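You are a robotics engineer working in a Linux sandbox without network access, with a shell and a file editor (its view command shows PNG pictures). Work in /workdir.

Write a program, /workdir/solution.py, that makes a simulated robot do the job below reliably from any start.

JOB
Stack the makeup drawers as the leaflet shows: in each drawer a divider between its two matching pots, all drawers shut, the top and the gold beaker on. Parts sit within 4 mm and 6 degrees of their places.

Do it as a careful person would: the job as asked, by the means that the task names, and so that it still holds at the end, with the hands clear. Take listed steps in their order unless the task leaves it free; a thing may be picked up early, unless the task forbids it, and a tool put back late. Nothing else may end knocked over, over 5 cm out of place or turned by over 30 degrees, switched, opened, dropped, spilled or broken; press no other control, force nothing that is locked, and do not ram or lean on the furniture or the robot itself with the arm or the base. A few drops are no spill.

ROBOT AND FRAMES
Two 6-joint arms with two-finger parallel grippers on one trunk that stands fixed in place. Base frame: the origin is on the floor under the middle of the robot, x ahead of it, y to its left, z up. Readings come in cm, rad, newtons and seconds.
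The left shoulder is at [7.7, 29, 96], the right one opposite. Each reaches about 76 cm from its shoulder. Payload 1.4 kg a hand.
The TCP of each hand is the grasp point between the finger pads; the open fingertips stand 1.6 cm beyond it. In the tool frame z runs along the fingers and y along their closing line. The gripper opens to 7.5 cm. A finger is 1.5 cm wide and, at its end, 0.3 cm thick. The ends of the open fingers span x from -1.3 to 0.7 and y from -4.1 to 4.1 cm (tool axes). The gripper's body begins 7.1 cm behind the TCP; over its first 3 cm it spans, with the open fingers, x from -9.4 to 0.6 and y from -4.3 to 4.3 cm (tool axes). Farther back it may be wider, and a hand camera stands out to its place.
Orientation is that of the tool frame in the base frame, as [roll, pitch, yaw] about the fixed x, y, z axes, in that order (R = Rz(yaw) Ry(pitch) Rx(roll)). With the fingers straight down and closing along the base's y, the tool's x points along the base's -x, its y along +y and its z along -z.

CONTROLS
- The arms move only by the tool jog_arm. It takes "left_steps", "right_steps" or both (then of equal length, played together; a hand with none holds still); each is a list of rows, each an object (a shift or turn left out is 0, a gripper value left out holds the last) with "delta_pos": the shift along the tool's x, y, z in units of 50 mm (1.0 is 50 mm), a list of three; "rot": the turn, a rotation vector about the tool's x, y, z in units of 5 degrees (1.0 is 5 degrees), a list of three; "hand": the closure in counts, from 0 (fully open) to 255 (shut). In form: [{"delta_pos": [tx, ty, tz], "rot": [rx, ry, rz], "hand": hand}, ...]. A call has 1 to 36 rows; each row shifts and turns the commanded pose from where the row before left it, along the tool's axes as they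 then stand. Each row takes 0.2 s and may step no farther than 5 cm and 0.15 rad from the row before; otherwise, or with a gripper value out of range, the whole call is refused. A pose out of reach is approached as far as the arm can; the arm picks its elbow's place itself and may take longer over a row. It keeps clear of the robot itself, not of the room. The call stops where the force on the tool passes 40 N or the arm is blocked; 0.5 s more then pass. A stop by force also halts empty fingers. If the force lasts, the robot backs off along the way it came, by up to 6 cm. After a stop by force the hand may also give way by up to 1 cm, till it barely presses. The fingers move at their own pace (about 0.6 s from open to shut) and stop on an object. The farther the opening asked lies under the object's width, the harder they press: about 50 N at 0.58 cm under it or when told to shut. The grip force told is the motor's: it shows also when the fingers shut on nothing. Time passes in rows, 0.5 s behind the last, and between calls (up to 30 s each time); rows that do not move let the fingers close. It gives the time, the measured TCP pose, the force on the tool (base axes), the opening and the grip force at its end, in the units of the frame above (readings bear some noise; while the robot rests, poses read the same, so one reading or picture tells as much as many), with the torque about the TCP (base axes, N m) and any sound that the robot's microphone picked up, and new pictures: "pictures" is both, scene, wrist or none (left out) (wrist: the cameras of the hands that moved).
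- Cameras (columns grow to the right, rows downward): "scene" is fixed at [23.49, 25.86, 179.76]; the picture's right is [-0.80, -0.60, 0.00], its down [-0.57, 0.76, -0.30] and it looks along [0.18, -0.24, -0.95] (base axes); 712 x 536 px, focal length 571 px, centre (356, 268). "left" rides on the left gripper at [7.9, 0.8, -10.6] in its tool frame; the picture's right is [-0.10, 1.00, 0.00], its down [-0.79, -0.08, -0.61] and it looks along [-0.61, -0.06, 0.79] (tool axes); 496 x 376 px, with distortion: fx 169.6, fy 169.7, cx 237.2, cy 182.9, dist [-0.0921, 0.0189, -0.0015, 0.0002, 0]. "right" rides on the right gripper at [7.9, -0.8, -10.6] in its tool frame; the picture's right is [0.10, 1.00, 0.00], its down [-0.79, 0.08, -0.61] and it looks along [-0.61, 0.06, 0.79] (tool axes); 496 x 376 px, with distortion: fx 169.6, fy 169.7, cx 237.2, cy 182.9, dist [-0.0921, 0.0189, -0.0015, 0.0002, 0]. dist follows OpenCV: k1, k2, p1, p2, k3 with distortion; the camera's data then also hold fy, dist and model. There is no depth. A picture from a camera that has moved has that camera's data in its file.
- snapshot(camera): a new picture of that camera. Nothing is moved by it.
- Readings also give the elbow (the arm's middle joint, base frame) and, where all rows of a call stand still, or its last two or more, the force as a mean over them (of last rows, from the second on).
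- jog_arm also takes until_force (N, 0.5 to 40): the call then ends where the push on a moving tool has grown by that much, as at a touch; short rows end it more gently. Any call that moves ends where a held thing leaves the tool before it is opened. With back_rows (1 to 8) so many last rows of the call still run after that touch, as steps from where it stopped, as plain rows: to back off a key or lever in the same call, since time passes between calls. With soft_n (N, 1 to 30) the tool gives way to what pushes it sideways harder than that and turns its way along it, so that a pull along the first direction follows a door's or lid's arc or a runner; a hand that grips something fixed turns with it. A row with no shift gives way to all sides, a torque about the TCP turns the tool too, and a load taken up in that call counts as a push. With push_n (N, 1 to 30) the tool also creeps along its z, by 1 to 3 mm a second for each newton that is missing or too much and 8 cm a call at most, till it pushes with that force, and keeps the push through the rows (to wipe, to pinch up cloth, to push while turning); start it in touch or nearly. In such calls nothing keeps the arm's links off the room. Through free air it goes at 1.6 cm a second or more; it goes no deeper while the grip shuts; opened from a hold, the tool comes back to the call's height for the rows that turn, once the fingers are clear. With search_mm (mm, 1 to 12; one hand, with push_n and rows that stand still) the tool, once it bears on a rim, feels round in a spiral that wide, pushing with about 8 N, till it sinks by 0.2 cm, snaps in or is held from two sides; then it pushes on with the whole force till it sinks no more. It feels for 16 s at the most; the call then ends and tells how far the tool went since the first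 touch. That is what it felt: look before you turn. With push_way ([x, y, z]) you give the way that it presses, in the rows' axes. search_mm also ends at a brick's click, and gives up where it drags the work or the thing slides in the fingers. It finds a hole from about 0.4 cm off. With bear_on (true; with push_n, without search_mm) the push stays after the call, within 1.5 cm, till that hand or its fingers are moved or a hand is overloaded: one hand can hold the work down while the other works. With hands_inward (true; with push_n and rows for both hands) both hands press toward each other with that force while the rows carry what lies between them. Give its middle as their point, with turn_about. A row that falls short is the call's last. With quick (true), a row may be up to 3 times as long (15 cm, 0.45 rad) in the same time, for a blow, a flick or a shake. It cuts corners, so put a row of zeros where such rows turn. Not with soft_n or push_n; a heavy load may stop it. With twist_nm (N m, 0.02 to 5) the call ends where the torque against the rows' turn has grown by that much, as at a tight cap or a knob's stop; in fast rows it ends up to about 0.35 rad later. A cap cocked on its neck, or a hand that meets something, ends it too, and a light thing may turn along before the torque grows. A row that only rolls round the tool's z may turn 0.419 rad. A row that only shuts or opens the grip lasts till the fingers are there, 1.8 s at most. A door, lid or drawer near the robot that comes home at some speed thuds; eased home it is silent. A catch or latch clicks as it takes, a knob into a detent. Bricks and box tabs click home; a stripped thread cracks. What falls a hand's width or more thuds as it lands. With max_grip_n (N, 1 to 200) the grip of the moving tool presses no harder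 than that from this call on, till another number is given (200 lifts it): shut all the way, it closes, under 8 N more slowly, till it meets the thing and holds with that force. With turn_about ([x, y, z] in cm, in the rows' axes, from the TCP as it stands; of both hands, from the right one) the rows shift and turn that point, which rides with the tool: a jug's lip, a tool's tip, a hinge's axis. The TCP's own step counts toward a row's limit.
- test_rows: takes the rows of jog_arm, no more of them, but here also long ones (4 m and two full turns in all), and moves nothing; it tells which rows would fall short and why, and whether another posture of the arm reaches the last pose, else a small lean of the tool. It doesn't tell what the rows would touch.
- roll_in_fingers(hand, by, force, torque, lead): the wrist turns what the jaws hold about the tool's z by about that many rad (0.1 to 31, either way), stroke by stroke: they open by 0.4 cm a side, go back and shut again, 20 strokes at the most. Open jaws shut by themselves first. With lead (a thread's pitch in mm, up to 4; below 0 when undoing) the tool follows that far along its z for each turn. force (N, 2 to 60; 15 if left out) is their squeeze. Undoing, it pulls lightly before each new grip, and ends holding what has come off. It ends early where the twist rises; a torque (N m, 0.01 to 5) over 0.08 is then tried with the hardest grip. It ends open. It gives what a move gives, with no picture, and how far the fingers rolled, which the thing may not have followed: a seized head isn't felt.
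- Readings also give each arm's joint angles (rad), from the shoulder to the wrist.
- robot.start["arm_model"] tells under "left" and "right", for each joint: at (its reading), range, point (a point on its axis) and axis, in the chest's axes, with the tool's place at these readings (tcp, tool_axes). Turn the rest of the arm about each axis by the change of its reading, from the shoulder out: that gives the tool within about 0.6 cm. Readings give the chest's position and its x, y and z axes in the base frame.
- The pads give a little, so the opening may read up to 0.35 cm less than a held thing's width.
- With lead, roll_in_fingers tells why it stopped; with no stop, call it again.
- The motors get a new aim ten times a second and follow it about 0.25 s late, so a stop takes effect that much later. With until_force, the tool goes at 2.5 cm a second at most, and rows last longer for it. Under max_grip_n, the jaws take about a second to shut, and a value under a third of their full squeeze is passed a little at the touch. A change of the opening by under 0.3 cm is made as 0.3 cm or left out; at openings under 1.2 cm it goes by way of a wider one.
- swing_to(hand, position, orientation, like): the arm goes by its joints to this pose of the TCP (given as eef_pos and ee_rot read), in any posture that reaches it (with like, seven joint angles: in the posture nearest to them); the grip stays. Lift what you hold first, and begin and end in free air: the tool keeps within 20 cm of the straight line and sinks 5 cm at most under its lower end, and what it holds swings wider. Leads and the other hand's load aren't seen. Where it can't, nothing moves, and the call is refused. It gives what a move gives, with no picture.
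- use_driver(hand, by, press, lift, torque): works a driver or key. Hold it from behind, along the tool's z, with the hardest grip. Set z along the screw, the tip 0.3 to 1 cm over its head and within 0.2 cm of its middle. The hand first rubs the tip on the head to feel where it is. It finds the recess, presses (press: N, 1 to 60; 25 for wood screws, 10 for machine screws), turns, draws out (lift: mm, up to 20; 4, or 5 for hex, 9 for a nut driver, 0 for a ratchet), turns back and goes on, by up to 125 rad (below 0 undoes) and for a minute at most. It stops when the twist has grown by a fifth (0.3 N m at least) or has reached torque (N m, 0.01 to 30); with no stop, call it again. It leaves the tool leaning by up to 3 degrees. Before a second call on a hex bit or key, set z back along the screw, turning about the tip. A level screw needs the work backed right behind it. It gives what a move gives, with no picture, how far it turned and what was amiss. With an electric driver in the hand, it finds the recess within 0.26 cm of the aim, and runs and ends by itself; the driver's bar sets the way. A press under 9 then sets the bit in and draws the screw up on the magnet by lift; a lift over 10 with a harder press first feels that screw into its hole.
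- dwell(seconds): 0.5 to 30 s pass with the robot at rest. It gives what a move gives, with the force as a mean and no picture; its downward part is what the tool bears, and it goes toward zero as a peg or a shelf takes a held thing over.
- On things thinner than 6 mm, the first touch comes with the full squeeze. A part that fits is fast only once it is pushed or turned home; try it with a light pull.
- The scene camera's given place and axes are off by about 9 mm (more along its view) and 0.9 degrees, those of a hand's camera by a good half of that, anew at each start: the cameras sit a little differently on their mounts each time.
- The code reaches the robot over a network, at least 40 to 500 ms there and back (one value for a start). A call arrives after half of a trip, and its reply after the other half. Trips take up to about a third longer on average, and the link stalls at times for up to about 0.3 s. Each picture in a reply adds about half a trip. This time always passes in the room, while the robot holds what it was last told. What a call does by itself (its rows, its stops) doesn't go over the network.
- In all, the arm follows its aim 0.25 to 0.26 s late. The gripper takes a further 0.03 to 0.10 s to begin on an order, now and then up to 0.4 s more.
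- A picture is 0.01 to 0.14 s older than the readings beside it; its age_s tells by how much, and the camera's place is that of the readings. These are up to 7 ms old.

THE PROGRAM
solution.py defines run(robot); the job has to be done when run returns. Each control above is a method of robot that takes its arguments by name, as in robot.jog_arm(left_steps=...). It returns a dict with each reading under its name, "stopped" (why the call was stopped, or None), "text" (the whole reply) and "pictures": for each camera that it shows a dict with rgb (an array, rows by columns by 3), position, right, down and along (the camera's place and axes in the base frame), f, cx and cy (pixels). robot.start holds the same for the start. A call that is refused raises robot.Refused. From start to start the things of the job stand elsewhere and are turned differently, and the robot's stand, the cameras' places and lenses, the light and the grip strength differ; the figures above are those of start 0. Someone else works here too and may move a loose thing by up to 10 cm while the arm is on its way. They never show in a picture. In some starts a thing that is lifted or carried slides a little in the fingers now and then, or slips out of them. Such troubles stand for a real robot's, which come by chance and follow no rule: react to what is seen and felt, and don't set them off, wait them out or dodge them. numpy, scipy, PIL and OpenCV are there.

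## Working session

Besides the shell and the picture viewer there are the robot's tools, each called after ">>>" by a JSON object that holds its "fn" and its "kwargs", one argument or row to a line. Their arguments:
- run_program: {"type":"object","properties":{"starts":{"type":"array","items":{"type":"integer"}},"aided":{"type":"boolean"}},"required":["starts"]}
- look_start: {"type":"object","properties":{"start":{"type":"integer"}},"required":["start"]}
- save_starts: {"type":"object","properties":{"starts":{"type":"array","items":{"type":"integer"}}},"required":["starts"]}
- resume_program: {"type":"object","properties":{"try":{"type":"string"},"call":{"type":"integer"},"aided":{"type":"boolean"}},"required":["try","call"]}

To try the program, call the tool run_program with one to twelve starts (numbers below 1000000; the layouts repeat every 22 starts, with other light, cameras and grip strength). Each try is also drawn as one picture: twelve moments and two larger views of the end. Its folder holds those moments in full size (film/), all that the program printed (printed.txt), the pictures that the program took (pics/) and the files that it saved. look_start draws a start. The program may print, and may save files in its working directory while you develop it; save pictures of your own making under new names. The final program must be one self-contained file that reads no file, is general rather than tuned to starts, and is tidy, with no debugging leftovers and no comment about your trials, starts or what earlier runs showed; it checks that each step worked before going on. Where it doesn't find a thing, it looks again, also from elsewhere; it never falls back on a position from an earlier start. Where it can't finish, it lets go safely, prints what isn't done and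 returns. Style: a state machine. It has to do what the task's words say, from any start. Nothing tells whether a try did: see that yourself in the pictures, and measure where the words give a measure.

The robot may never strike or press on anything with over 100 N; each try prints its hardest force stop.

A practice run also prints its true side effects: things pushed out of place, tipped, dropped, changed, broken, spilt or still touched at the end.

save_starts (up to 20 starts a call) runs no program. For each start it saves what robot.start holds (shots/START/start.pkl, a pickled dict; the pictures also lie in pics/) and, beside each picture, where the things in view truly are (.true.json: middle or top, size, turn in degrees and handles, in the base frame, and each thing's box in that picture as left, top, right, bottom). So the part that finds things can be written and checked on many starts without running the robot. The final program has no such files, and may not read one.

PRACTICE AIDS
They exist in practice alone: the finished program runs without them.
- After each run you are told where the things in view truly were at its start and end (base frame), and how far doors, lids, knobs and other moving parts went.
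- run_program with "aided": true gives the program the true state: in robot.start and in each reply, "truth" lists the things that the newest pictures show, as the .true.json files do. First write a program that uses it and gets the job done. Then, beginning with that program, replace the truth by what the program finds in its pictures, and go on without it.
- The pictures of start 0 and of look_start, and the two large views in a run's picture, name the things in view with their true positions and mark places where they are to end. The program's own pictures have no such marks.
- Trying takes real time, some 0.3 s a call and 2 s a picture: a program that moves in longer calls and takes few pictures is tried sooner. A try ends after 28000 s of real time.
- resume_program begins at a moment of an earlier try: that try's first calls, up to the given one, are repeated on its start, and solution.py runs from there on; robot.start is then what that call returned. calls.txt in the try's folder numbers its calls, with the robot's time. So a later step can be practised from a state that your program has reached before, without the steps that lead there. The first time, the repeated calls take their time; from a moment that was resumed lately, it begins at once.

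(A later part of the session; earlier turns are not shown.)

```bash
cd /workdir/runs; ls 023_start167 | grep -v '^v' | head -30; grep -vE '^ #' 023_start167/log.txt | cut -c1-170 | head -120
```

```text
calls.txt
film
film.png
log.txt
pics
printed.txt
solution.py
state00_14.pkl
state01_34.pkl
state02_55.pkl
state03_66.pkl
state04_114.pkl
state05_137.pkl
state06_213.pkl
trace.pkl
APPROACH wood base at 0 cm right at [63.42 -1.64 74.85] lean 1 yaw 162 grip [0.53 3.95 4.22] tilt 46 cost 2.6 spot None
FORCED_DROP 5 22
   RAISED forced drop
RECOVER 
FIND_DROPPED 
APPROACH wood base at 0 cm right at [60.02 -2.98 74.82] lean 0 yaw 163 grip [0.59 3.95 4.31] tilt 37 cost 1.2 spot None
APPROACH yellow drawer at 2 cm left at [52.61 34.46 74.79] lean 0 yaw -90 grip [-2.02 -3.75  2.81] tilt 19 cost 0.4 spot None
FORCED_DROP 8 24
   RAISED forced drop
RECOVER 
FIND_DROPPED 
APPROACH yellow drawer at 2 cm left at [53.71 26.75 77.16] lean 19 yaw -104 grip [-2.02 -3.75  2.81] tilt 19 cost 0.3 spot None
APPROACH wood frame at 6 cm right at [34.47 10.07 74.82] lean 5 yaw 4 grip [ 6.5  -1.08  3.31] tilt 19 cost 0.4 spot None
FORCED_DROP 11 34
   RAISED forced drop
RECOVER 
FIND_DROPPED 
APPROACH blue drawer at 6 cm left at [53.59 16.91 74.83] lean 0 yaw -91 grip [-2.05 -3.75  2.92] tilt 10 cost 1.8 spot None
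FORCED_DROP 9 17
   RAISED forced drop
RECOVER 
FIND_DROPPED 
APPROACH blue drawer at 6 cm left at [52.63  7.48 78.41] lean 36 yaw -129 grip [-2.01 -3.75  2.6 ] tilt 37 cost 1.7 spot None
APPROACH wood frame at 10 cm left at [65.18 16.8  74.83] lean 1 yaw -91 grip [-6.5  -1.04  3.21] tilt 28 cost 1.2 spot None
FORCED_DROP 5 21
   RAISED forced drop
RECOVER 
FIND_DROPPED 
APPROACH wood frame at 10 cm left at [63.56 15.48 74.9 ] lean 0 yaw -94 grip [-6.5  -1.04  3.21] tilt 28 cost 0.7 spot None
APPROACH pink drawer at 11 cm left at [41.06 34.54 74.78] lean 0 yaw -90 grip [-2.01 -3.75  2.7 ] tilt 28 cost 0.9 spot None
FORCED_DROP 5 26
   RAISED forced drop
RECOVER 
FIND_DROPPED 
APPROACH pink drawer at 11 cm left at [42.2  33.07 74.79] lean 0 yaw -94 grip [-2.01 -3.75  2.7 ] tilt 28 cost 0.9 spot None
APPROACH pink drawer at 11 cm right at [46.07 -2.44 85.1 ] lean 8 yaw -152 grip [ 3.38 -3.75  2.81] tilt 19 cost 1.1 spot None
APPROACH pink drawer at 11 cm right at [45.89 -2.69 85.19] lean 2 yaw -150 grip [-2.01 -3.75  2.7 ] tilt 28 cost 0.4 spot None
APPROACH pink drawer at 11 cm right at [45.65 -2.27 84.72] lean 2 yaw -151 grip [-2.01 -3.75  2.7 ] tilt 28 cost 0.4 spot None
APPROACH pink drawer at 11 cm left at [45.76 -2.37 84.8 ] lean 0 yaw -151 grip [-2.02 -3.75  2.81] tilt 19 cost 1.7 spot None
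APPROACH wood top at 15 cm left at [65.37 34.28 74.73] lean 0 yaw -91 grip [ 0.   -0.78  3.28] tilt 37 cost 1.1 spot None
FORCED_DROP 5 28
   RAISED forced drop
RECOVER 
FIND_DROPPED 
APPROACH wood top at 15 cm left at [64.41 32.03 74.81] lean 0 yaw -93 grip [ 0.   -0.74  3.4 ] tilt 28 cost 0.5 spot None
FIND_TOWER 
DRAWER_OUT -0.32
DRAWER_OUT -0.32
DRAWER_OUT -0.32
DRAWER_OUT -0.32
DRAWER_OUT -0.32
DRAWER_OUT -0.32
FIND_AGAIN 
FIND_AGAIN 
FIND_AGAIN 
FIND_AGAIN 
GIVE_UP 
FINISH 
end cpu 187 site (array([46.5, -2. ]), -150)
```

```bash
cd /workdir/runs; grep -n 'wood frame at 6' -A45 023_start167/log.txt | cut -c1-200 | head -70; tail -5 023_start167/printed.txt | cut -c1-400
```

```text
52:APPROACH wood frame at 6 cm right at [34.47 10.07 74.82] lean 5 yaw 4 grip [ 6.5  -1.08  3.31] tilt 19 cost 0.4 spot None
53- #57 approac r w2.77 Fz0 off-0.2 T@g -0.8 0.6 55.5/-0.2 0.2 -0.3 | ba40 fr*55
54- #58 approac r w2.77 Fz0 off0.5 T@g 2.8 2.3 32.4/0.3 -0.1 -0.1 | ba64 fr*55
55- #59 grasp r w2.77 Fz1 off0.4 T@g 0.7 -2.9 -1.8/-0.3 0.2 -0.1 | fr*58
56- #60 grasp r w2.77 Fz-1 off-0.0 T@g 3.1 0.7 2.1/0.4 -0.2 0.0 | ba66 fr*59
57- #61 grasp r w2.77 Fz-2 off-0.2 T@g -0.3 0.1 -1.6/0.1 0.1 0.2 | ba59 fr*58
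58- #63 lift r w1.16 Fz-2 off-1.1 P@g 47.0 -167.3 -29.9/6.4 -3.4 154.3 hand -0.9 -0.3 -2.9/0.3 0.2 0.1 TRUE 47.4 -169.6 -31.0 154 t5 | ba64 fr*61
59-FORCED_DROP 11 34
60-   RAISED forced drop
61-RECOVER 
62-FIND_DROPPED 
63- #65 find_dr r w2.26 Fz-1 off-0.3 | ba53
64- #66 check r w2.26 Fz-1 off-0.1 P@g 0.2 0.6 -46.5/1.0 -0.2 -0.2 TRUE 55.6 -161.8 -59.0 114 t5 | fr*58 ba50
65-APPROACH blue drawer at 6 cm left at [53.59 16.91 74.83] lean 0 yaw -91 grip [-2.05 -3.75  2.92] tilt 10 cost 1.8 spot None
66- #68 approac l w1.84 Fz1 off-0.2 T@g 1.4 2.8 54.0/0.5 -0.3 -0.5 | dr*56
67- #69 approac l w1.84 Fz0 off0.1 T@g 0.1 -0.1 33.0/-0.1 0.0 -0.1 | dr*58
68- #70 grasp l w1.84 Fz0 off0.2 T@g 0.1 -0.3 -0.0/-0.1 0.0 0.1 | dr*51
69- #72 lift l w0.25 Fz-2 off-0.9 P@g -151.6 -133.0 -32.8/-0.4 0.1 59.7 hand -0.5 0.4 -1.0/0.3 0.1 -0.1 TRUE 110.2 184.1 25.5 -55 t1 | dr*49
70-FORCED_DROP 9 17
71-   RAISED forced drop
72-RECOVER 
73-FIND_DROPPED 
74- #74 find_dr l w1.35 Fz1 off-0.3 | fr7
75- #77 find_dr l w7.49 Fz0 off-0.2 | fr4 dr*1
76- #78 find_dr l w7.49 Fz0 off-0.3 | fr5 dr*0
77- #81 find_dr r w7.47 Fz-2 off-0.0 | 
78- #82 find_dr r w7.47 Fz-1 off-0.1 | fr7
79- #84 find_dr l w7.49 Fz1 off-0.2 | dr*1 ba-0
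80- #85 find_dr l w7.49 Fz0 off-0.5 | fr10 dr*0 ba3 dr31
81- #88 find_dr r w7.47 Fz1 off-0.2 | fr8 dr*12 ra31
82- #90 find_dr l w7.49 Fz0 off-0.2 | dr*8
83- #93 find_dr r w7.47 Fz-2 off-0.3 | 
84- #95 find_dr l w7.49 Fz1 off-0.1 | 
85- #97 find_dr r w7.47 Fz-1 off0.0 | 
86- #99 find_dr l w7.49 Fz0 off-0.2 | fr7
87- #100 find_dr l w7.49 Fz-4 off-0.4 | dr*18
88- #101 find_dr l w7.49 Fz-0 off-0.3 | dr*5 fr8
89-APPROACH blue drawer at 6 cm left at [52.63  7.48 78.41] lean 36 yaw -129 grip [-2.01 -3.75  2.6 ] tilt 37 cost 1.7 spot None
90- #102 approac l w1.88 Fz-0 off-0.3 T@g 33.5 3.5 44.6/0.0 0.3 -0.6 | fr6 dr*49
91- #103 approac l w1.88 Fz1 off-0.3 T@g 19.4 -0.4 25.4/-0.3 -0.1 0.3 | fr27 dr*53
92- #104 grasp l w1.88 Fz0 off0.2 T@g 1.9 -1.3 0.6/-0.3 -0.3 0.3 | fr35 dr*44
93- #106 lift l w0.25 Fz-1 off-1.1 P@g -102.1 -56.8 1.9/6.9 -34.8 21.6 hand -0.0 0.5 -0.2/0.7 -1.1 -0.5 TRUE -91.2 255.5 -3.5 -55 t0 | dr*54 fr38
94- #107 bring l w0.25 Fz-0 off-0.5 P@g 1.3 -6.4 67.9/-0.8 -0.7 0.0 hand 0.1 0.5 0.1/0.7 -0.9 -0.4 TRUE 162.1 -10.1 127.5 -114 t2 | dr*55 fr6
95- #108 line_up l w0.25 Fz-1 off-0.7 P@g -1.3 -4.7 54.0/-0.2 4.8 -0.5 TRUE 168.5 -10.5 13.5 -114 t0 | dr*54
96- #109 line_up l w0.25 Fz-0 off-0.3 P@g -2.7 -4.5 52.8/-0.1 5.1 0.3 TRUE 168.5 -10.5 13.5 -114 t0 | dr*55
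97- #110 enter l w0.25 Fz-0 off-0.1 P@g -0.4 -3.6 31.3/0.2 0.6 -0.2 TRUE 168.5 -10.5 13.5 -114 t0 | dr*56 fr8
Not done: wood top at 15 cm, gold beaker at 16 cm
```

```bash
cd /workdir/runs; for r in 023_start166 023_start168 023_start169 023_start171; do echo == $r; grep -vE '^ #|RAISED forced|RECOVER|FIND_DROPPED' $r/log.txt | sed -E 's/ grip.*cost/ c/; s/ spot None//; s/APPROACH //' | cut -c1-90 | tail -14; done
```

```text
== 023_start166
pink drawer at 11 cm right at [44.98 -8.12 85.77] lean 1 yaw -91 c 0.2
pink drawer at 11 cm right at [44.9  -8.12 85.94] lean 1 yaw -90 c 0.2
wood top at 15 cm left at [66.7  28.99 74.8 ] lean 0 yaw -89 c 2.1
FORCED_DROP 10 29
wood top at 15 cm left at [63.14 16.38 74.8 ] lean 0 yaw -89 c 2.1
gold beaker at 16 cm right at [ 46.45 -43.14  74.81] lean 0 yaw -113 c 0.4
FORCED_DROP 6 29
FIND_AGAIN 
FIND_AGAIN 
FIND_AGAIN 
FIND_AGAIN 
GIVE_UP 
FINISH 
end cpu 88 site (array([45., -8.]), -90)
== 023_start168
wood base at 0 cm right at [55.16 -2.58 74.83] lean 0 yaw -102 c 1.6
yellow drawer at 2 cm left at [51.6  33.71 74.79] lean 0 yaw -89 c 0.4
FORCED_DROP 6 25
yellow drawer at 2 cm left at [52.22 29.84 74.8 ] lean 0 yaw 89 c 1.2
yellow drawer at 2 cm left at [52.18 29.86 74.81] lean 0 yaw -91 c 0.4
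wood frame at 6 cm left at [64.33 16.4  74.81] lean 0 yaw -89 c 1.4
FORCED_DROP 11 20
FIND_AGAIN 
FIND_AGAIN 
FIND_AGAIN 
FIND_AGAIN 
GIVE_UP 
FINISH 
end cpu 64 site (array([46.5, -2. ]), -105)
== 023_start169
wood top at 15 cm left at [68.79 29.46 74.77] lean 0 yaw -91 c 4.3
FORCED_DROP 9 29
   RAISED stopped in row 9 (left hand): the held t
wood top at 15 cm left at [67.49 23.08 74.81] lean 0 yaw -88 c 4.3
SET_ASIDE 
wood top at 15 cm left at [48.34  9.46 74.83] lean 0 yaw -166 c 4.3
SET_ASIDE 
wood top at 15 cm left at [48.61  9.48 74.82] lean 0 yaw -166 c 4.3
SET_ASIDE 
wood top at 15 cm left at [48.41  9.35 74.84] lean 0 yaw -165 c 4.2
FIND_AGAIN 
GIVE_UP 
FINISH 
end cpu 137 site (array([46.5, -8. ]), -75)
== 023_start171
FORCED_DROP 10 18
blue drawer at 6 cm left at [46.66  7.86 81.49] lean 90 yaw -173 c 6.9 spot (array([53., 1
blue drawer at 6 cm left at [46.6   7.85 81.11] lean 90 yaw -173 c 7.8 spot (array([53., 1
blue drawer at 6 cm left at [46.94  3.69 80.55] lean 105 yaw 154 c 18.1 spot (array([48., 
FIND_AGAIN 
blue drawer at 6 cm left at [42.6   7.56 84.24] lean 82 yaw -177 c 1.3
   RAISED something is in the way
blue drawer at 6 cm left at [42.14  7.04 84.37] lean 81 yaw -174 c 7.9
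FIND_AGAIN 
blue drawer at 6 cm left at [48.18  7.3  74.83] lean 0 yaw 15 c 6.9 spot (array([53., 15.]
FIND_AGAIN 
GIVE_UP 
FINISH 
end cpu 92 site (array([45., -4.]), -150)
```

```bash
cd /workdir; cat src/e_plan.py
```

```text
# ---------------------------------------------------------------------------------- planning

def on_the_mat(xs, ys):
    """Poses on the mat (places x yaws)."""
    places = np.array(list(itertools.product(xs, ys, [MAT_TOP])))
    return pose(spin(Z, np.arange(0, 360, 15) * DEG), places[:, None])


def facing_down(place, yaw, tilt):
    """A tool pose with the fingers down, tilted away from the camera's side and turned, both in degrees."""
    return pose(spin(Z, yaw * DEG) @ spin(Y, -tilt * DEG) @ FINGERS_DOWN, place)


TILTS = np.array([-12, 0, 10, 19, 28, 37, 46, 55]) * DEG
WEDGE = 19 * DEG
PICK_LIFT = 5.5
SPOTS = on_the_mat(np.arange(28, 62, 2.5), np.arange(-45, 50, 2.5))
SITES = on_the_mat(np.arange(30, 56, 1.5), np.arange(-20, 22, 2))
LOOKOUTS = np.array([facing_down(place, yaw, tilt) for *place, yaw, tilt in itertools.product(
    range(26, 60, 6), range(-48, 49, 8), (91, 98), range(-50, 51, 25), (12, 30))])
GLANCES = np.array(list(itertools.product(range(-12, 13, 4), range(-12, 13, 4), (2, 6))))


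class Grips:
    """Ways to hold a kind of part: tool poses in the part's frame, each with its width and a cost.

    A hold is the point of the part's top that is gripped, the side that the camera is on in degrees,
    the width and the depth of the grip, and its cost. Each is tried with the tool tilted in its plane.
    """

    def __init__(self, kind, holds, squeeze):
        grips = []
        for (top, heading, width, depth, cost), tilt in itertools.product(holds, TILTS):
            rotation = spin(Z, heading * DEG - np.pi) @ spin(Y, -tilt) @ FINGERS_DOWN
            on_pad = np.array([-0.15, 0, 1.65]) - 0.6 * depth * np.array([np.sin(WEDGE), 0, np.cos(WEDGE)])
            tool = pose(rotation, top - 0.4 * depth * Z - rotation @ on_pad)
            if SHAPES[kind].depth_in(carry(tool, hand_points(width + 0.6)), 0.22).max() < 0:
                grips.append((tool, width, cost + ((tilt - 14 * DEG) / (22 * DEG)) ** 2))
        self.poses, self.widths, self.costs = map(np.array, zip(*grips))
        self.squeeze = squeeze


def frame_holds(top, side_cost):
    return ([((0, 3.95, top), heading, 0.6, 2.8, 0) for heading in (0, 180)]
            + [((x, 3.95, top), heading, 0.6, 2.8, 2.5) for x, heading in ((3.5, 0), (-3.5, 180))]
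            + [((x, y, top), heading, 1.2, 2.8, side_cost) for x in (-6.5, 6.5)
               for y, heading in ((0.4, 90), (-0.4, -90))])


def round_holds(top, width, depth):
    return [((0, 0, top), heading, width, depth, 0.3 + 0.3 * np.sin(heading * DEG)) for heading in range(0, 360, 15)]


GRIPS = {kind: Grips(kind, holds, squeeze) for kind, squeeze, holds in (
    ('base', 60, frame_holds(PLINTH + LEVEL, 1.5)),
    ('frame', 45, frame_holds(LEVEL, 0.3)),
    ('drawer', 40, [((x, y, 3.6), heading, 0.26, 2.3, 0.7 * ((x > 0) == (heading == 0)))
                    for x in (-2.7, 2.7) for y in (-3.75, 3.75) for heading in (0, 180)]
     + [((x, 0, 3.6), heading, 0.26, 2.3, 0.3) for x in (-5.65, 5.65) for heading in (90, -90)]),
    ('top', 40, [((0, 0, 3.8), heading, 0.55, 1.8, 0) for heading in (90, -90)]
     + [((0, 0, 3.8), heading, 5.9, 1.8, 7) for heading in (0, 180)]),
    ('divider', 40, [((0, 0, 3.1), heading, 0.4, 1.6, cost) for heading, cost in ((90, 2.5), (-90, 0))]),
    ('pot', 25, round_holds(2.7, 3.8, 1.6)),
    ('beaker', 20, round_holds(7.0, 4.3, 2.5)))}

# How far a seated part may seem to be beside its place and above it.
LEEWAYS = {'drawer': (0.3, 0.7), 'divider': (0.55, 0.8), 'pot': (0.25, 0.8), 'beaker': (0.3, 0.3)}
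# A drawer lands short of its place and slides shut. A divider bears on the back wall, which keeps the drawer shut.
LANDINGS = {'drawer': -0.4, 'divider': 0.18}


class Step:
    """One part of the leaflet: its seat on the part below, and the height at which it first meets that part."""

    def __init__(self, kind, colour, support=None, seat=np.eye(4), mouth=0.0):
        self.kind, self.name, self.support, self.seat, self.mouth = kind, f'{colour} {kind}', support, seat, mouth
        self.in_tower = support.in_tower @ seat if support else seat
        self.landing = shift(y=LANDINGS.get(kind, 0))
        self.hover = mouth + (2.8 if kind in LEEWAYS else 2)
        self.leeway, self.headroom = LEEWAYS.get(kind, (0.4, 0.45))
        self.put_down_cost = 25 if kind == 'divider' else 6
        self.part = None

    def __str__(self):
        return f'{self.name} at {self.in_tower[2, 3]:.0f} cm'

    @property
    def done(self):
        return self.part is not None and self.part.seated

    def ways_in(self, misses):
        """Lists of offsets from the seat that lead from just above the mouth to inside it."""
        if self.kind == 'drawer':
            return [self.dipping(end, 5.78, 5 * DEG, 0.1, 0) for end in (X, -X)]
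        if self.kind == 'divider':
            # A held divider's length is seen poorly, so each new try starts somewhere else along it.
            return [self.dipping(Y, 3.55, 4 * DEG, 0.04, (-0.15, -0.05, 0.1, -0.4, -0.15)[misses % 5])]
        return [raised(self.landing, np.array([self.mouth + 0.8, max(self.mouth - 1.3, -0.4)]))]

    def dipping(self, end, half, angle, play, aside):
        """One end dips in and slides up to the wall, which then guides the other end in."""
        tilted = pose(spin(np.cross(Z, end), angle), half * np.sin(angle) * Z)
        stages = ((tilted, aside - play - 0.14, 0.55), (tilted, aside - play - 0.14, -0.5),
                  (tilted, aside + play + 0.14, -0.5), (np.eye(4), play + 0.08, -0.7), (np.eye(4), 0, -1.3))
        return np.array([self.landing @ pose(place=along * end + (self.mouth + up) * Z) @ T for T, along, up in stages])


def leaflet():
    steps = [Step('base', 'wood')]
    frame, foot = steps[0], PLINTH
    for colour in DRAWER_COLOURS:
        drawer = Step('drawer', colour, frame, shift(0, DRAWER_SHUT, foot + FRAME_FLOOR), LEVEL - FRAME_FLOOR)
        steps += [drawer, Step('divider', 'white', drawer, shift(z=DRAWER_FLOOR), 3.3)]
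        steps += [Step('pot', colour, drawer, shift(x, 0, DRAWER_FLOOR), 3.3) for x in (-2.88, 2.88)]
        kind = 'top' if colour == DRAWER_COLOURS[-1] else 'frame'
        frame, foot = Step(kind, 'wood', frame, shift(z=foot + LEVEL), 0.8), 0
        steps.append(frame)
    return steps + [Step('beaker', 'gold', frame, shift(-3.3, 0, 0.6), 0.7)]


class Transfer:
    """A plan for one arm to take a part with one grip, to its seat or to a spot on the mat."""

    def __init__(self, cost, arm, part, grip, relabel, spot=None):
        grips = GRIPS[part.kind]
        self.cost, self.arm, self.part, self.relabel, self.spot = cost, arm, part, relabel, spot
        self.origin = None
        self.grip, self.width, self.squeeze = grips.poses[grip], grips.widths[grip], grips.squeeze


def cheapest(costs, count):
    """The indices of the least of the finite costs, in rising order."""
    order = np.argsort(costs, axis=None)[:min(count, np.isfinite(costs).sum())]
    return list(zip(*np.unravel_index(order, costs.shape)))


def crowding(points, obstacles):
    """The cost of what is in the way of a hand with these points."""
    obstacles = [(shape, T) for shape, T in obstacles if length(T[:2, 3] - points[0, :2]) < 26]
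    if overlap(points, obstacles, HAND_GIRTH + 0.15) > 0:
        return np.inf
    return 1.5 * sum(overlap(points, obstacles, HAND_GIRTH + margin) > -0.3 for margin in (0.5, 1.0))


def gap(shape, T, other_shape, other):
    """The free room between the outline of a shape, at one or many poses, and that of another."""
    rooms = []
    for relative, own, far in ((inverse(other) @ T, other_shape, shape), (inverse(T) @ other, shape, other_shape)):
        rooms.append(np.abs(relative[..., :2, 3]) - own.size[:2] - np.abs(relative[..., :2, :2]) @ far.size[:2])
    return np.max(rooms, axis=(0, -1))


class Planner:
    """Chooses the tower's site, the arm and grip for each part, and paths over what is on the table."""

    def __init__(self, world, steps):
        self.world, self.steps, self.site = world, steps, None
        self.blocked_spots, self.failed_picks = [], {arm: [] for arm in world.arms}
        self.seat_costs = {step: self.seat_cost(step) for step in steps}

    def seat_cost(self, step):
        """The grips' costs, infinite where the hand would meet the tower at the part's seat."""
        grips, stand = GRIPS[step.kind], shift(z=MAT_TOP)
        tower = [(SHAPES[earlier.kind], stand @ earlier.in_tower) for earlier in self.steps[:self.steps.index(step)]]
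        points = np.array([carry(stand @ step.in_tower @ grip, hand_points(width + 0.9))
                           for grip, width in zip(grips.poses, grips.widths)])
        return (grips.costs + np.where(overlap(points, tower, HAND_GIRTH + 0.3) < -0.15, 0, np.inf)
                + 1.0 * (overlap(points, tower, HAND_GIRTH + 0.6) > -0.3))

    def obstacles(self, skip):
        return [(part.shape, part.pose) for part in self.world.known() if part is not skip]

    @staticmethod
    def reach_cost(arm, tools, lift):
        slack = np.minimum(arm.angles_for(tools)[1], arm.angles_for(raised(tools, lift))[1])
        return np.where(slack > 0.06, np.square(np.clip(0.3 - slack, 0, None) / 0.16), np.inf)

    def pick_costs(self, arm, part, T, careful=True):
        """For each grip, what it costs to take the part from the pose T, and which of its like turns is best."""
        grips, angles = GRIPS[part.kind], np.arange(part.shape.turns) * 2 * np.pi / part.shape.turns
        tools = T @ pose(spin(Z, angles))[:, None] @ grips.poses
        costs = self.reach_cost(arm, tools, PICK_LIFT) + 0.15 * arm.angles_for(tools)[0][..., 5] ** 2
        if careful:
            others, worked_out = self.obstacles(part), {}
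            for index in zip(*np.nonzero(np.isfinite(costs))):
                key = tuple(tools[index][:3].round(2).ravel() + 0.0)
                if key not in worked_out:
                    points = carry(tools[index], hand_points(self.opening(part, grips.widths[index[1]])))
                    clear = overlap(points, [(part.shape, T)], 0.1) <= 0
                    worked_out[key] = crowding(points, others) if clear else np.inf
                costs[index] += worked_out[key]
            for tool in self.failed_picks[arm]:
                costs += 5 * ((length((tools - tool)[..., :3, 3]) < 4) & (tools[..., :3, 0] @ tool[:3, 0] > 0.94))
        return costs.min(0), angles[costs.argmin(0)]

    def opening(self, part, width):
        """How far the fingers open around a part: less inside the tower than on the mat."""
        return min(width + (1.1 if part.holder is self.world.base else 1.6), FULL_OPENING)

    def place_costs(self, arm, step, goals):
        costs = np.full(goals.shape[:-2] + self.seat_costs[step].shape, np.inf)
        usable = np.isfinite(self.seat_costs[step])
        tools = goals[..., None, :, :] @ GRIPS[step.kind].poses[usable]
        costs[..., usable] = self.reach_cost(arm, tools, step.hover) + self.seat_costs[step][usable]
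        return costs

    def room_at(self, part, spots):
        """The room that is left around a part at each of these poses; less than none off the mat."""
        taken = self.obstacles(part) + self.blocked_spots
        if self.site is not None and part is not self.world.base:
            taken.append((SHAPES['base'], self.site))
        room = np.min([gap(part.shape, spots, shape, T) for shape, T in taken], axis=0)
        return np.where(self.world.on_mat(part.shape, spots, 0.8), room, -1)

    def rough_cost(self, steps, parts, sites):
        """The least cost of sharing out like parts among their seats, for each site of the tower."""
        costs = {}
        for step in steps:
            places = {arm: self.place_costs(arm, step, sites @ step.in_tower) for arm in self.world.arms}
            indirect = [place.min(-1) + 1.5 * step.put_down_cost for place in places.values()]
            for part in parts:
                direct = [(place + self.pick_costs(arm, part, part.pose, not step.support)[0]).min(-1)
                          for arm, place in places.items()]
                costs[step, part] = np.min(direct + indirect, axis=0)
        return np.min([sum(costs[pair] for pair in zip(steps, order)) for order in itertools.permutations(parts)], 0)

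    def choose_site(self):
        """Puts the tower where all its parts can be brought at the least cost."""
        room = self.room_at(self.world.base, SITES)
        sites, room = SITES[room > 1.2], room[room > 1.2]
        total = 0.7 * np.clip(6 - room, 0, None) ** 2 + 3 * (1 + sites[:, 1, 0])
        for name in dict.fromkeys(step.name for step in self.steps):
            hopeful = total < total.min(initial=np.inf) + 25
            total, sites = total[hopeful], sites[hopeful]
            total = total + self.rough_cost([step for step in self.steps if step.name == name],
                                            [part for part in self.world.known() if part.name == name], sites)
        if np.isfinite(total).any():
            self.site = sites[total.argmin()]
        return self.site is not None

    def goal(self, step):
        return step.support.part.pose @ step.seat if step.support else self.site

    def transfer(self, step, parts):
        """The cheapest way to bring one of these parts to its seat, or to where it can be gripped anew."""
        places = {arm: self.place_costs(arm, step, self.goal(step)) for arm in self.world.arms}
        picks = {(arm, part): self.pick_costs(arm, part, part.pose) for arm in self.world.arms for part in parts}
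        plans = []
        for (arm, part), (pick, relabels) in picks.items():
            grip = (pick + places[arm]).argmin()
            plans.append(Transfer((pick + places[arm])[grip], arm, part, grip, relabels[grip]))
        if min(plan.cost for plan in plans) > step.put_down_cost + 2:
            plans += [self.put_down(step, arm, part, *pick, places) for (arm, part), pick in picks.items()
                      if np.isfinite(pick[0]).any()]
        later = [other for other in self.steps if other.name == step.name and other is not step and not other.done]
        rest = {part: self.rough_cost(later, [other for other in parts if other is not part], self.world.base.pose)
                for part in parts}
        best = min(plans, key=lambda plan: plan.cost + min(rest[plan.part], 99))
        return best if np.isfinite(best.cost) else None

    def put_down(self, step, arm, part, pick, relabels, places):
        """The best spot on the mat from which a second grip can take the part on."""
        grips = GRIPS[part.kind]
        spots, room = SPOTS, self.room_at(part, SPOTS)
        free = room > 1.2

        def best_grip(hand, costs):
            usable = np.argsort(costs)[:min(24, np.isfinite(costs).sum())]
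            total = np.full(room.shape + costs.shape, np.inf)
            reach = self.reach_cost(hand, spots[free][:, None] @ grips.poses[usable], PICK_LIFT)
            total[(*(index[:, None] for index in np.nonzero(free)), usable)] = reach + costs[usable]
            return total.min(-1), total.argmin(-1)

        first, grip = best_grip(arm, pick + grips.costs)
        second = np.min([best_grip(hand, costs)[0] for hand, costs in places.items()], axis=0)
        second = np.tile(second.reshape(len(spots), part.shape.turns, -1).min(1), part.shape.turns)
        way = length(spots[..., :2, 3] - part.pose[:2, 3])
        total = step.put_down_cost + first + second + 0.3 * np.clip(5 - room, 0, None) ** 2 + 0.02 * way
        best = Transfer(np.inf, arm, part, 0, 0)
        for index in cheapest(total, 200):
            if total[index] > best.cost - 1:
                break
            spot, chosen = spots[index], grip[index]
            points = carry(spot @ grips.poses[chosen], hand_points(grips.widths[chosen] + 1.1))
            cost = total[index] + crowding(points, self.obstacles(part))
            if cost < best.cost:
                cost += min((self.pick_costs(hand, part, spot)[0] + costs).min() for hand, costs in places.items())
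                cost -= second[index]
            if cost < best.cost:
                best = Transfer(cost, arm, part, chosen, relabels[chosen], spot)
        return best

    def can_seat(self, arm, step):
        """Whether the arm can bring its load to the seat, the way it lies in the fingers now."""
        tool = self.goal(step) @ inverse(arm.held.relative)
        tower = [(done.part.shape, done.part.pose) for done in self.steps if done.done]
        return (min(arm.angles_for(raised(tool, np.array([0, step.hover])))[1]) > 0.02
                and overlap(carry(tool, hand_points(arm.opening + 0.5)), tower, HAND_GIRTH) < 0.1)

    def spot_for_load(self, arm, origin):
        """A near and free spot on the mat where an arm can set down what it took from the origin."""
        spots = np.vstack([SPOTS.reshape(-1, 4, 4), [pose(spin(Z, yaw_of(origin)), (*origin[:2, 3], MAT_TOP))]])
        room, tools = self.room_at(arm.held, spots), spots @ inverse(arm.held.relative)
        cost = (self.reach_cost(arm, tools, PICK_LIFT) + np.where(room > 0.3, 10 * (room < 1.2), np.inf)
                + 0.3 * np.clip(5 - room, 0, None) ** 2 + 0.05 * length(spots[:, :2, 3] - arm.held.pose[:2, 3]))
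        options, points = cheapest(cost, 300), hand_points(arm.opening + 1.1)
        for index in options:
            cost[index] += crowding(carry(tools[index], points), self.obstacles(arm.held))
        best = min(options, key=cost.__getitem__, default=None)
        return spots[best] if best and np.isfinite(cost[best]) else None

    def lookout(self, points, weights, visited):
        """The arm and the new tool pose that show these points best from near, and which of them they show."""
        costs, shown = [], []
        for arm in self.world.arms:
            local = carry(inverse(LOOKOUTS @ arm.mount), points)
            aside, down, ahead = np.abs(local[..., 0]), local[..., 1], local[..., 2]
            past_fingers = down < ahead * np.where(aside > 0.55 * ahead, 0.3, -0.25)
            shown.append(past_fingers * (aside < 1.1 * ahead) * (down > -0.9 * ahead)
                         * np.clip((NEAR - 2 - length(local)) / 8, 0, 1))
            places = LOOKOUTS[:, :3, 3]
            been = (length(places[:, None] - np.reshape(visited, (-1, 3))) < 8).any(1)
            costs.append(0.1 * self.reach_cost(arm, LOOKOUTS, 0) + 0.004 * length(places - arm.tool[:3, 3])
                         + np.where(been | ~shown[-1].any(1), np.inf, -shown[-1] @ weights))
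        for side, index in cheapest(np.array(costs), 400):
            if overlap(carry(LOOKOUTS[index], hand_points(FULL_OPENING)), self.obstacles(None), 3) < -4:
                return self.world.arms[side], LOOKOUTS[index], shown[side][index] > 0
        return None

    def glance(self, arm, view, hover, visited):
        """A new tool pose near one over the tower, from which the camera sees much of it past the load."""
        goals, load = pose(hover[:3, :3], hover[:3, 3] + GLANCES), arm.held
        mount = inverse(arm.tool) @ arm.camera()[0]
        frame = [step.part for step in self.steps if step.done and step.kind in ('base', 'frame', 'top')][-1]
        points = carry(inverse(goals @ mount) @ frame.pose, frame.shape.points)
        to_load = inverse(load.relative) @ mount
        hidden = load.shape.hides(carry(to_load, points).reshape(-1, 3), to_load[:3, 3], 0.4).reshape(len(goals), -1)
        shown = (view.shows(points) & ~hidden).mean(1)
        been = (length(goals[:, None, :3, 3] - np.reshape(visited, (-1, 3))) < 5).any(1)
        cost = np.where(been | (arm.angles_for(goals)[1] < 0.04), np.inf, 0.02 * length(GLANCES) - np.sqrt(shown))
        return goals[cost.argmin()] if np.isfinite(cost).any() else None

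    def path(self, arm, goal, clearance=1.8):
        """Tool poses from where an arm is to a goal, carrying its load just over all that lies between."""
        start = arm.tool
        first, last = arm.linkage.solve(start)[0], arm.linkage.solve(goal)[0]
        count = int(max(np.abs(last - first).max() / 0.1, length(goal[:3, 3] - start[:3, 3]) / 2.2)) + 1
        ramp = np.r_[0, 0.1, 0.4, 0.9:count + 0.1, count + 0.4, count + 0.7, count + 0.8]
        shares = ramp / ramp[-1]
        tools = np.array([arm.linkage.forward(first + (last - first) * share)[0] for share in shares])
        tools[:, 2, 3] = start[2, 3] + (goal[2, 3] - start[2, 3]) * shares
        points = hand_points(arm.opening)
        if arm.held:
            points = np.vstack([points, carry(arm.held.relative, arm.held.shape.underside)])
        way = np.r_[0, np.cumsum(length(np.diff(carry(tools, points[::20]), axis=0)).max(-1))]
        slopes = 0.8 * np.clip(np.abs(way - way[:, None]) - 2.5, 0, None)
        for _ in range(2):
            needed = overlap(carry(tools, points), self.obstacles(arm.held), 1.2) + clearance
            tools = arm.nearest(raised(tools, np.clip((needed - slopes).max(1), 0, None)))
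        return line(start, tools[0], 1.0) + list(tools) + line(tools[-1], goal, 1.0)
```

```bash
cd /workdir/runs; grep -n 'wood top at 15' -A400 023_start169/log.txt | cut -c1-190 | sed -n '14,62p'
```

```text
177- #178 grasp l w2.09 Fz2 off0.4 T@g 1.1 0.1 0.5/-0.1 0.1 0.1 | to*58
178- #180 lift l w0.58 Fz-2 off-1.9 P@g -250.2 272.1 -127.0/-1.7 0.6 -12.5 hand -0.1 -0.7 -1.3/0.1 0.1 -0.1 TRUE -252.1 272.5 -128.0 -12 t2 | to*59
179- #181 lift l w0.58 Fz-1 off-1.8 P@g -250.5 270.7 -115.1/-1.7 0.6 -12.3 hand 0.5 -0.6 -2.3/-0.0 0.1 -0.2 TRUE -252.1 272.5 -117.0 -12 t2 | to*56
180- #182 bring l w0.58 Fz-0 off-1.3 P@g 3.0 -1.6 28.3/-0.6 -1.0 -0.5 hand 0.9 -0.7 -3.1/-0.1 0.2 -0.2 TRUE 1.7 2.6 28.0 -0 t1 | to*57 fr56 dr21
181- #183 line_up l w0.58 Fz0 off-0.6 P@g 2.1 -0.1 16.6/-0.1 -0.5 0.2 TRUE 1.3 4.8 16.0 -0 t0 | to*54 fr57 dr11
182- #184 line_up l w0.58 Fz-2 off-1.2 P@g -0.2 -1.2 16.7/-0.3 0.1 0.1 TRUE -0.9 4.4 16.0 -0 t0 | to*53 fr56 dr11
183- #185 line_up l w0.58 Fz-1 off-1.1 P@g -0.2 -0.7 12.9/0.1 0.1 0.1 TRUE -0.6 5.3 13.0 -0 t0 | to*55 fr50 dr10
184- #186 line_up l w0.58 Fz-1 off-1.0 P@g 0.4 -0.2 10.5/0.1 -0.1 -0.0 TRUE -0.6 5.3 10.0 -0 t1 | to*55 fr53
185- #187 enter l w0.58 Fz2 off0.6 P@g 0.3 1.9 8.1/1.2 -0.3 0.2 TRUE -0.1 7.3 8.0 -0 t2 | to*55 fr51
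186- #188 back_ou l w0.58 Fz-3 off-0.8 P@g -0.2 1.7 17.6/1.3 -0.3 0.4 hand 1.9 -0.7 -4.7/-0.4 0.5 -0.0 TRUE -1.1 7.5 17.0 1 t2 | to*56 fr55 dr13
187- #189 line_up l w0.58 Fz-4 off-0.8 P@g -0.5 -0.3 13.9/0.1 0.2 0.2 TRUE -1.6 5.6 15.0 -0 t1 | to*56 fr51 dr12
188- #190 line_up l w0.58 Fz0 off-1.0 P@g -0.6 1.1 12.4/0.2 -0.0 0.1 TRUE -1.1 7.5 12.0 -0 t1 | to*55 fr52 dr13
189- #191 line_up l w0.58 Fz-2 off-0.6 P@g -1.5 0.3 10.8/-0.1 0.1 0.2 TRUE -2.3 6.8 11.0 -0 t0 | to*53 fr52
190- #192 line_up l w0.58 Fz-1 off-0.7 P@g 0.6 0.7 12.7/0.0 -0.3 0.2 TRUE -0.1 7.3 12.0 -0 t1 | to*54 fr51 dr12
191- #193 line_up l w0.58 Fz-0 off-0.8 P@g 0.5 0.6 12.7/0.0 -0.2 0.1 TRUE -0.1 7.3 12.0 -0 t1 | to*53 fr52 dr12
192- #194 enter l w0.58 Fz4 off0.8 P@g 0.3 1.1 8.2/1.2 -0.2 -0.3 TRUE -0.1 7.3 8.0 -0 t2 | to*54 fr53
193- #195 back_ou l w0.58 Fz-3 off-1.2 P@g -0.4 0.5 13.6/1.1 0.3 -0.5 hand 2.1 -0.6 -4.9/-0.4 0.6 0.0 TRUE -1.3 6.6 13.0 -0 t1 | to*56 fr54
194- #196 line_up l w0.58 Fz-4 off-0.6 P@g -1.2 1.3 16.2/-0.1 0.2 -0.2 TRUE -2.1 7.8 17.0 -0 t0 | to*55 fr55 dr13
195- #197 line_up l w0.58 Fz-0 off-0.7 P@g -0.8 0.7 15.4/0.2 -0.1 0.0 TRUE -1.1 7.5 15.0 -0 t1 | to*52 fr54 dr13
196- #198 line_up l w0.58 Fz0 off-0.3 P@g 1.1 -0.5 10.4/-0.1 -0.3 0.0 TRUE 0.6 6.1 10.0 -0 t1 | to*54 fr54
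197- #199 line_up l w0.58 Fz-1 off-0.8 P@g -0.4 -1.0 10.9/-0.3 0.2 -0.0 TRUE -0.6 5.3 11.0 -0 t0 | to*52 fr52
198- #200 line_up l w0.58 Fz-1 off-1.2 P@g 0.8 -0.2 11.4/-0.1 -0.1 0.0 TRUE -0.4 6.3 11.0 -0 t0 | to*54 fr53
199- #201 enter l w0.58 Fz1 off0.6 P@g 1.5 1.1 8.6/1.5 -0.4 -0.2 TRUE 0.8 7.0 8.0 -0 t2 | to*55 fr54
200- #202 back_ou l w0.58 Fz-3 off-1.1 P@g 0.2 0.3 15.5/1.5 0.0 -0.3 hand 2.0 -0.8 -4.8/-0.5 0.7 0.0 TRUE -0.4 6.3 15.0 -0 t2 | to*55 fr59
201- #203 line_up l w0.58 Fz-2 off-0.5 P@g 0.3 -1.2 16.1/0.0 0.1 0.1 TRUE -0.6 5.3 16.0 -0 t0 | to*54 fr56 dr13
202- #204 line_up l w0.58 Fz0 off-1.1 P@g -0.4 -0.2 16.1/0.1 0.0 -0.2 TRUE -1.6 5.6 16.0 -0 t0 | to*55 fr56 dr13
203- #205 line_up l w0.58 Fz-0 off-0.4 P@g -0.1 0.1 11.2/0.1 -0.2 -0.0 TRUE -0.4 6.3 11.0 -0 t1 | to*53 fr54
204- #206 enter l w0.58 Fz4 off0.4 P@g 0.4 2.2 8.6/1.4 -0.3 0.1 TRUE 0.1 8.2 8.0 -0 t2 | to*55 fr54
205- #207 back_ou l w0.58 Fz0 off-0.8 P@g -0.0 1.9 17.3/1.4 -0.1 0.3 hand 2.0 -0.8 -4.8/-0.5 0.7 -0.0 TRUE -0.8 8.5 17.0 -0 t2 | to*55 fr55 dr13
206- #208 line_up l w0.58 Fz-1 off-0.4 P@g 1.0 -1.0 17.3/0.0 -0.1 -0.0 TRUE -0.4 6.3 17.0 -0 t0 | to*54 fr57 dr13
207- #209 line_up l w0.58 Fz-0 off-1.0 P@g -1.0 0.9 17.5/-0.1 -0.0 0.1 TRUE -2.1 7.8 17.0 -0 t0 | to*52 fr55 dr27
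208- #210 line_up l w0.58 Fz0 off-0.7 P@g -1.3 0.5 14.2/-0.0 0.2 0.1 TRUE -2.1 7.8 14.0 -0 t0 | to*54 fr55 dr12
209- #211 line_up l w0.58 Fz-1 off-0.8 P@g 0.0 0.0 11.1/-0.1 -0.1 0.1 TRUE -1.3 6.6 11.0 -0 t0 | to*53 fr54
210- #212 enter l w0.58 Fz4 off0.8 P@g 1.8 1.9 8.4/1.6 -0.2 0.0 TRUE 1.1 8.0 8.0 -0 t2 | to*54 fr54
211- #213 back_ou l w0.58 Fz-1 off-0.9 P@g 1.5 1.8 16.0/1.6 0.1 -0.1 hand 2.1 -0.9 -4.9/-0.6 0.9 -0.1 TRUE 1.1 8.0 16.0 -0 t2 | to*54 fr57
212-SET_ASIDE 
213- #214 bring l w0.58 Fz-0 off-0.3 P@g -3.4 -0.7 18.5/-1.1 0.8 0.6 hand 2.1 -0.9 -4.7/-0.6 1.1 -0.1 | to*49 ba30
214- #215 stand_o l w0.58 Fz0 off-0.3 P@g -1.3 -0.3 8.4/-0.4 0.1 0.5 | to*49 ba33
215- #216 stand_o l w0.58 Fz3 off0.2 P@g -1.3 1.5 0.1/0.2 0.0 -0.1 | to*46
216- #218 release l w1.66 Fz-2 off-0.5 P@g -1.9 6.1 0.3/0.0 -0.1 -0.7 | to*41 ba31 fr13 fr21
217:APPROACH wood top at 15 cm left at [48.34  9.46 74.83] lean 0 yaw -166 grip [ 0.   -0.8   3.03] tilt 55 cost 4.3 spot None
218- #219 approac l w2.16 Fz1 off0.0 T@g 1.4 0.4 54.4/0.3 -0.2 -0.5 | to*49 fr11 fr19 ba34
219- #220 approac l w2.16 Fz1 off0.3 T@g 0.5 -0.2 34.6/-0.1 -0.1 0.0 | to*42 ba29 fr12 fr16
220- #221 grasp l w2.16 Fz1 off0.1 T@g 0.2 -0.3 -0.6/0.0 0.1 0.1 | to*53 ba30 fr9
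221- #223 lift l w0.58 Fz-2 off-1.1 P@g -169.5 57.9 -120.0/-1.1 0.5 -89.9 hand 0.3 -1.1 -1.6/-0.2 0.1 0.0 TRUE -167.6 58.4 -121.0 -90 t1 | to*57 fr23 fr33
222- #224 bring l w0.58 Fz2 off-1.0 P@g 0.1 -3.3 27.3/-0.5 -0.5 -0.4 hand 0.6 -1.1 -2.2/-0.2 0.0 -0.1 TRUE -1.2 -0.7 27.0 -0 t1 | to*58 fr55 dr19
223- #225 line_up l w0.58 Fz-1 off-0.5 P@g -0.3 -1.3 16.6/-0.2 -0.4 0.1 TRUE -1.4 2.4 16.0 -0 t1 | to*54 fr54 dr13
224- #226 line_up l w0.58 Fz-0 off-0.5 P@g -0.6 -1.6 15.3/-0.2 0.2 0.0 TRUE -1.4 2.4 15.0 -0 t0 | to*55 fr50 dr13
225- #227 line_up l w0.58 Fz-0 off-1.1 P@g -0.8 -0.0 14.5/-0.1 0.0 0.1 TRUE -1.9 4.6 14.0 -0 t0 | to*54 fr52 dr13
```

```bash
cd /workdir/dev; python show.py '023_start169' 186 224 && echo ok; tail -3 ../runs/023_start169/printed.txt | cut -c1-300; grep -n 'APPROACH\|DRAWER_OUT' ../runs/023_start169/log.txt | cut -c1-120 | head -20
```

```text
ok
Not done: wood top at 15 cm, gold beaker at 16 cm
9:APPROACH wood base at 0 cm right at [67.01 -4.17 74.84] lean 0 yaw 1 grip [-0.45  3.95  4.14] tilt 55 cost 11.7 spot (
20:APPROACH wood base at 0 cm left at [62.39 -5.6  74.81] lean 0 yaw 12 grip [-0.45  3.95  4.14] tilt 55 cost 4.3 spot N
30:APPROACH yellow drawer at 2 cm left at [56.36 29.67 74.78] lean 0 yaw -91 grip [-3.38 -3.75  2.81] tilt 19 cost 1.2 s
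40:APPROACH yellow drawer at 2 cm right at [54.4  27.58 82.59] lean 87 yaw -84 grip [3.39 3.75 2.7 ] tilt 28 cost 11.0 s
51:APPROACH yellow drawer at 2 cm left at [54.6  23.96 76.76] lean 19 yaw -83 grip [ 2.01 -3.75  2.7 ] tilt 28 cost 1.4 
63:APPROACH wood frame at 6 cm right at [40.06  9.59 74.85] lean 0 yaw 71 grip [-4.2   3.95  3.54] tilt 0 cost 6.7 spot 
72:APPROACH wood frame at 6 cm right at [39.58  8.85 74.78] lean 0 yaw 73 grip [-4.2   3.95  3.54] tilt 0 cost 5.5 spot 
82:APPROACH wood frame at 6 cm right at [39.45  8.7  74.74] lean 0 yaw 73 grip [-4.2   3.95  3.54] tilt 0 cost 5.4 spot 
95:APPROACH blue drawer at 6 cm left at [55.25 13.62 74.76] lean 0 yaw -92 grip [ 2.01 -3.75  2.6 ] tilt 37 cost 1.3 spo
105:APPROACH blue drawer at 6 cm left at [53.41  4.47 74.79] lean 0 yaw -82 grip [-3.39 -3.75  2.7 ] tilt 28 cost 1.2 sp
118:APPROACH wood frame at 10 cm left at [68.56 11.95 74.79] lean 0 yaw -91 grip [-6.5  -0.93  3.02] tilt 46 cost 2.4 sp
128:APPROACH wood frame at 10 cm left at [65.97  9.27 74.81] lean 0 yaw -89 grip [-6.5  -0.99  3.11] tilt 37 cost 1.8 sp
140:APPROACH pink drawer at 11 cm left at [44.53 29.79 74.78] lean 0 yaw -91 grip [-3.39 -3.75  2.7 ] tilt 28 cost 1.8 s
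150:APPROACH pink drawer at 11 cm left at [49.83 20.37 74.79] lean 0 yaw -87 grip [-3.39 -3.75  2.7 ] tilt 28 cost 1.5 s
164:APPROACH wood top at 15 cm left at [68.79 29.46 74.77] lean 0 yaw -91 grip [ 0.   -0.8   3.03] tilt 55 cost 4.3 spot
174:APPROACH wood top at 15 cm left at [67.49 23.08 74.81] lean 0 yaw -88 grip [ 0.   -0.8   3.03] tilt 55 cost 4.3 spot
217:APPROACH wood top at 15 cm left at [48.34  9.46 74.83] lean 0 yaw -166 grip [ 0.   -0.8   3.03] tilt 55 cost 4.3 spo
262:APPROACH wood top at 15 cm left at [48.61  9.48 74.82] lean 0 yaw -166 grip [ 0.   -0.8   3.03] tilt 55 cost 4.3 spo
307:APPROACH wood top at 15 cm left at [48.41  9.35 74.84] lean 0 yaw -165 grip [ 0.   -0.8   3.03] tilt 55 cost 4.2 spo
```

View /workdir/tmp/s.png

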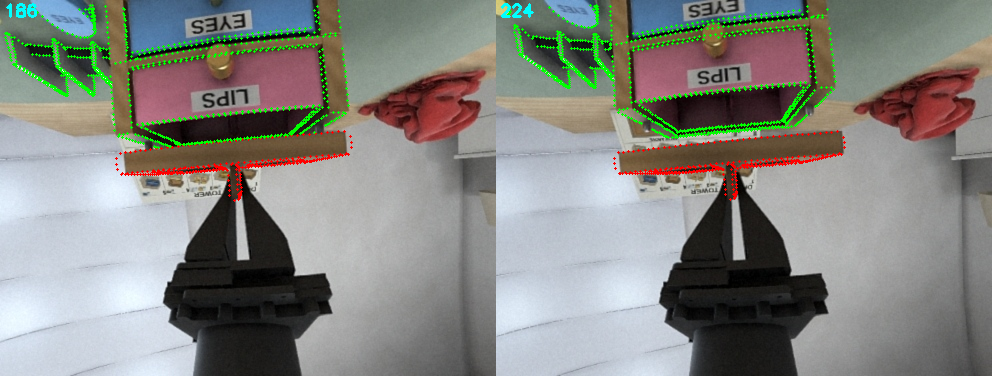

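```bash
cd /workdir/dev; python show.py '023_start169' 186 205 100,95,370,215 z3 && echo ok; grep -n "top" ../src/b_shapes.py | cut -c1-200; sed -n 1,75p ../src/b_shapes.py
```

```text
ok
81:        on_top = self.points[:, 2] > self.size[2] - 0.01
82:        return np.where(self.directions[:, 2] > 0.9, np.abs(facing) < 0.09, on_top | (facing > 0))
129:def top_shape():
168:SHAPES = {'base': frame_shape(PLINTH), 'frame': frame_shape(), 'top': top_shape(), 'drawer': drawer_shape(),

# ---------------------------------------------------------------------------------- the parts' shapes
# A part's origin is the middle of its foot, x runs along its front and the front faces -y.

LEVEL = 4.6
PLINTH = 1.2
FRAME_FLOOR = 0.45
DRAWER_FLOOR = 0.28
DRAWER_SHUT = -0.32
RACK_SLOTS = (-4, 0, 4)
ROUND = 24
FEWEST_POINTS = 16


def outline(corners, z):
    return [((*a, z), (*b, z)) for a, b in zip(corners, corners[1:] + corners[:1])]


def uprights(corners, low, high):
    return [((*corner, low), (*corner, high)) for corner in corners]


def oblong(x, y, middle=(0, 0)):
    return [(middle[0] + i * x, middle[1] + j * y) for i, j in ((-1, -1), (1, -1), (1, 1), (-1, 1))]


def ring(radius, middle=(0, 0), count=36):
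    angles = np.arange(count) * 2 * np.pi / count
    return list(zip(middle[0] + radius * np.cos(angles), middle[1] + radius * np.sin(angles)))


def block_edges(corners, low, high):
    return outline(corners, low) + outline(corners, high) + uprights(corners, low, high)


def round_solids(radius, low, high):
    return [((-radius * np.cos(a), -radius * np.sin(a), low), (radius * np.cos(a), radius * np.sin(a), high))
            for a in np.array([18, 45, 72]) * DEG]


def patch(xs, ys, z):
    return [(x, y, z) for x in xs for y in ys]


class Shape:
    """Edges and colour patches to see a part by, solid boxes to keep clear of, and how many turns look alike."""

    def __init__(self, edges, solids, patches, turns=1):
        edges = np.array(edges, float)
        along = edges[:, 1] - edges[:, 0]
        counts = np.maximum(5 if turns == 2 else 1, (length(along) / 0.35).astype(int))
        share = np.concatenate([np.arange(1, n + 1) / (n + 1) for n in counts])
        owner = np.repeat(np.arange(len(edges)), counts)
        self.points = edges[owner, 0] + along[owner] * share[:, None]
        self.directions = along[owner] / length(along[owner])[:, None]
        self.fewest = FEWEST_POINTS if turns == ROUND else max(FEWEST_POINTS, len(owner) // 10)
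        self.solids = np.array(solids, float)
        self.size = np.abs(self.solids).max((0, 1))
        self.foot = np.array([(*corner, 0) for corner in oblong(*self.solids[:, 1, :2].max(0))])
        xs, ys = (np.linspace(-half, half, int(half) + 2) for half in self.size[:2])
        self.underside = np.array(patch(xs, ys, 0))
        self.patches = {colour: np.array(points, float) for colour, points in patches.items()}
        self.turns = turns

    def depth_in(self, points, margins):
        """How far points would have to rise to clear the solids, when those are wider by the points' margins."""
        depth = np.full(points.shape[:-1], -np.inf)
        margins = np.broadcast_to(margins, depth.shape)[..., None]
        near = (np.abs(points[..., :2]) < self.size[:2] + margins).all(-1)
        close, margins = points[near][:, None], margins[near][:, None]
        over = (close[..., :2] > self.solids[:, 0, :2] - margins) & (close[..., :2] < self.solids[:, 1, :2] + margins)
        depth[near] = np.where(over.all(-1), self.solids[:, 1, 2] - close[..., 2], -np.inf).max(-1)
        return depth

    def edges_from(self, eye):
```

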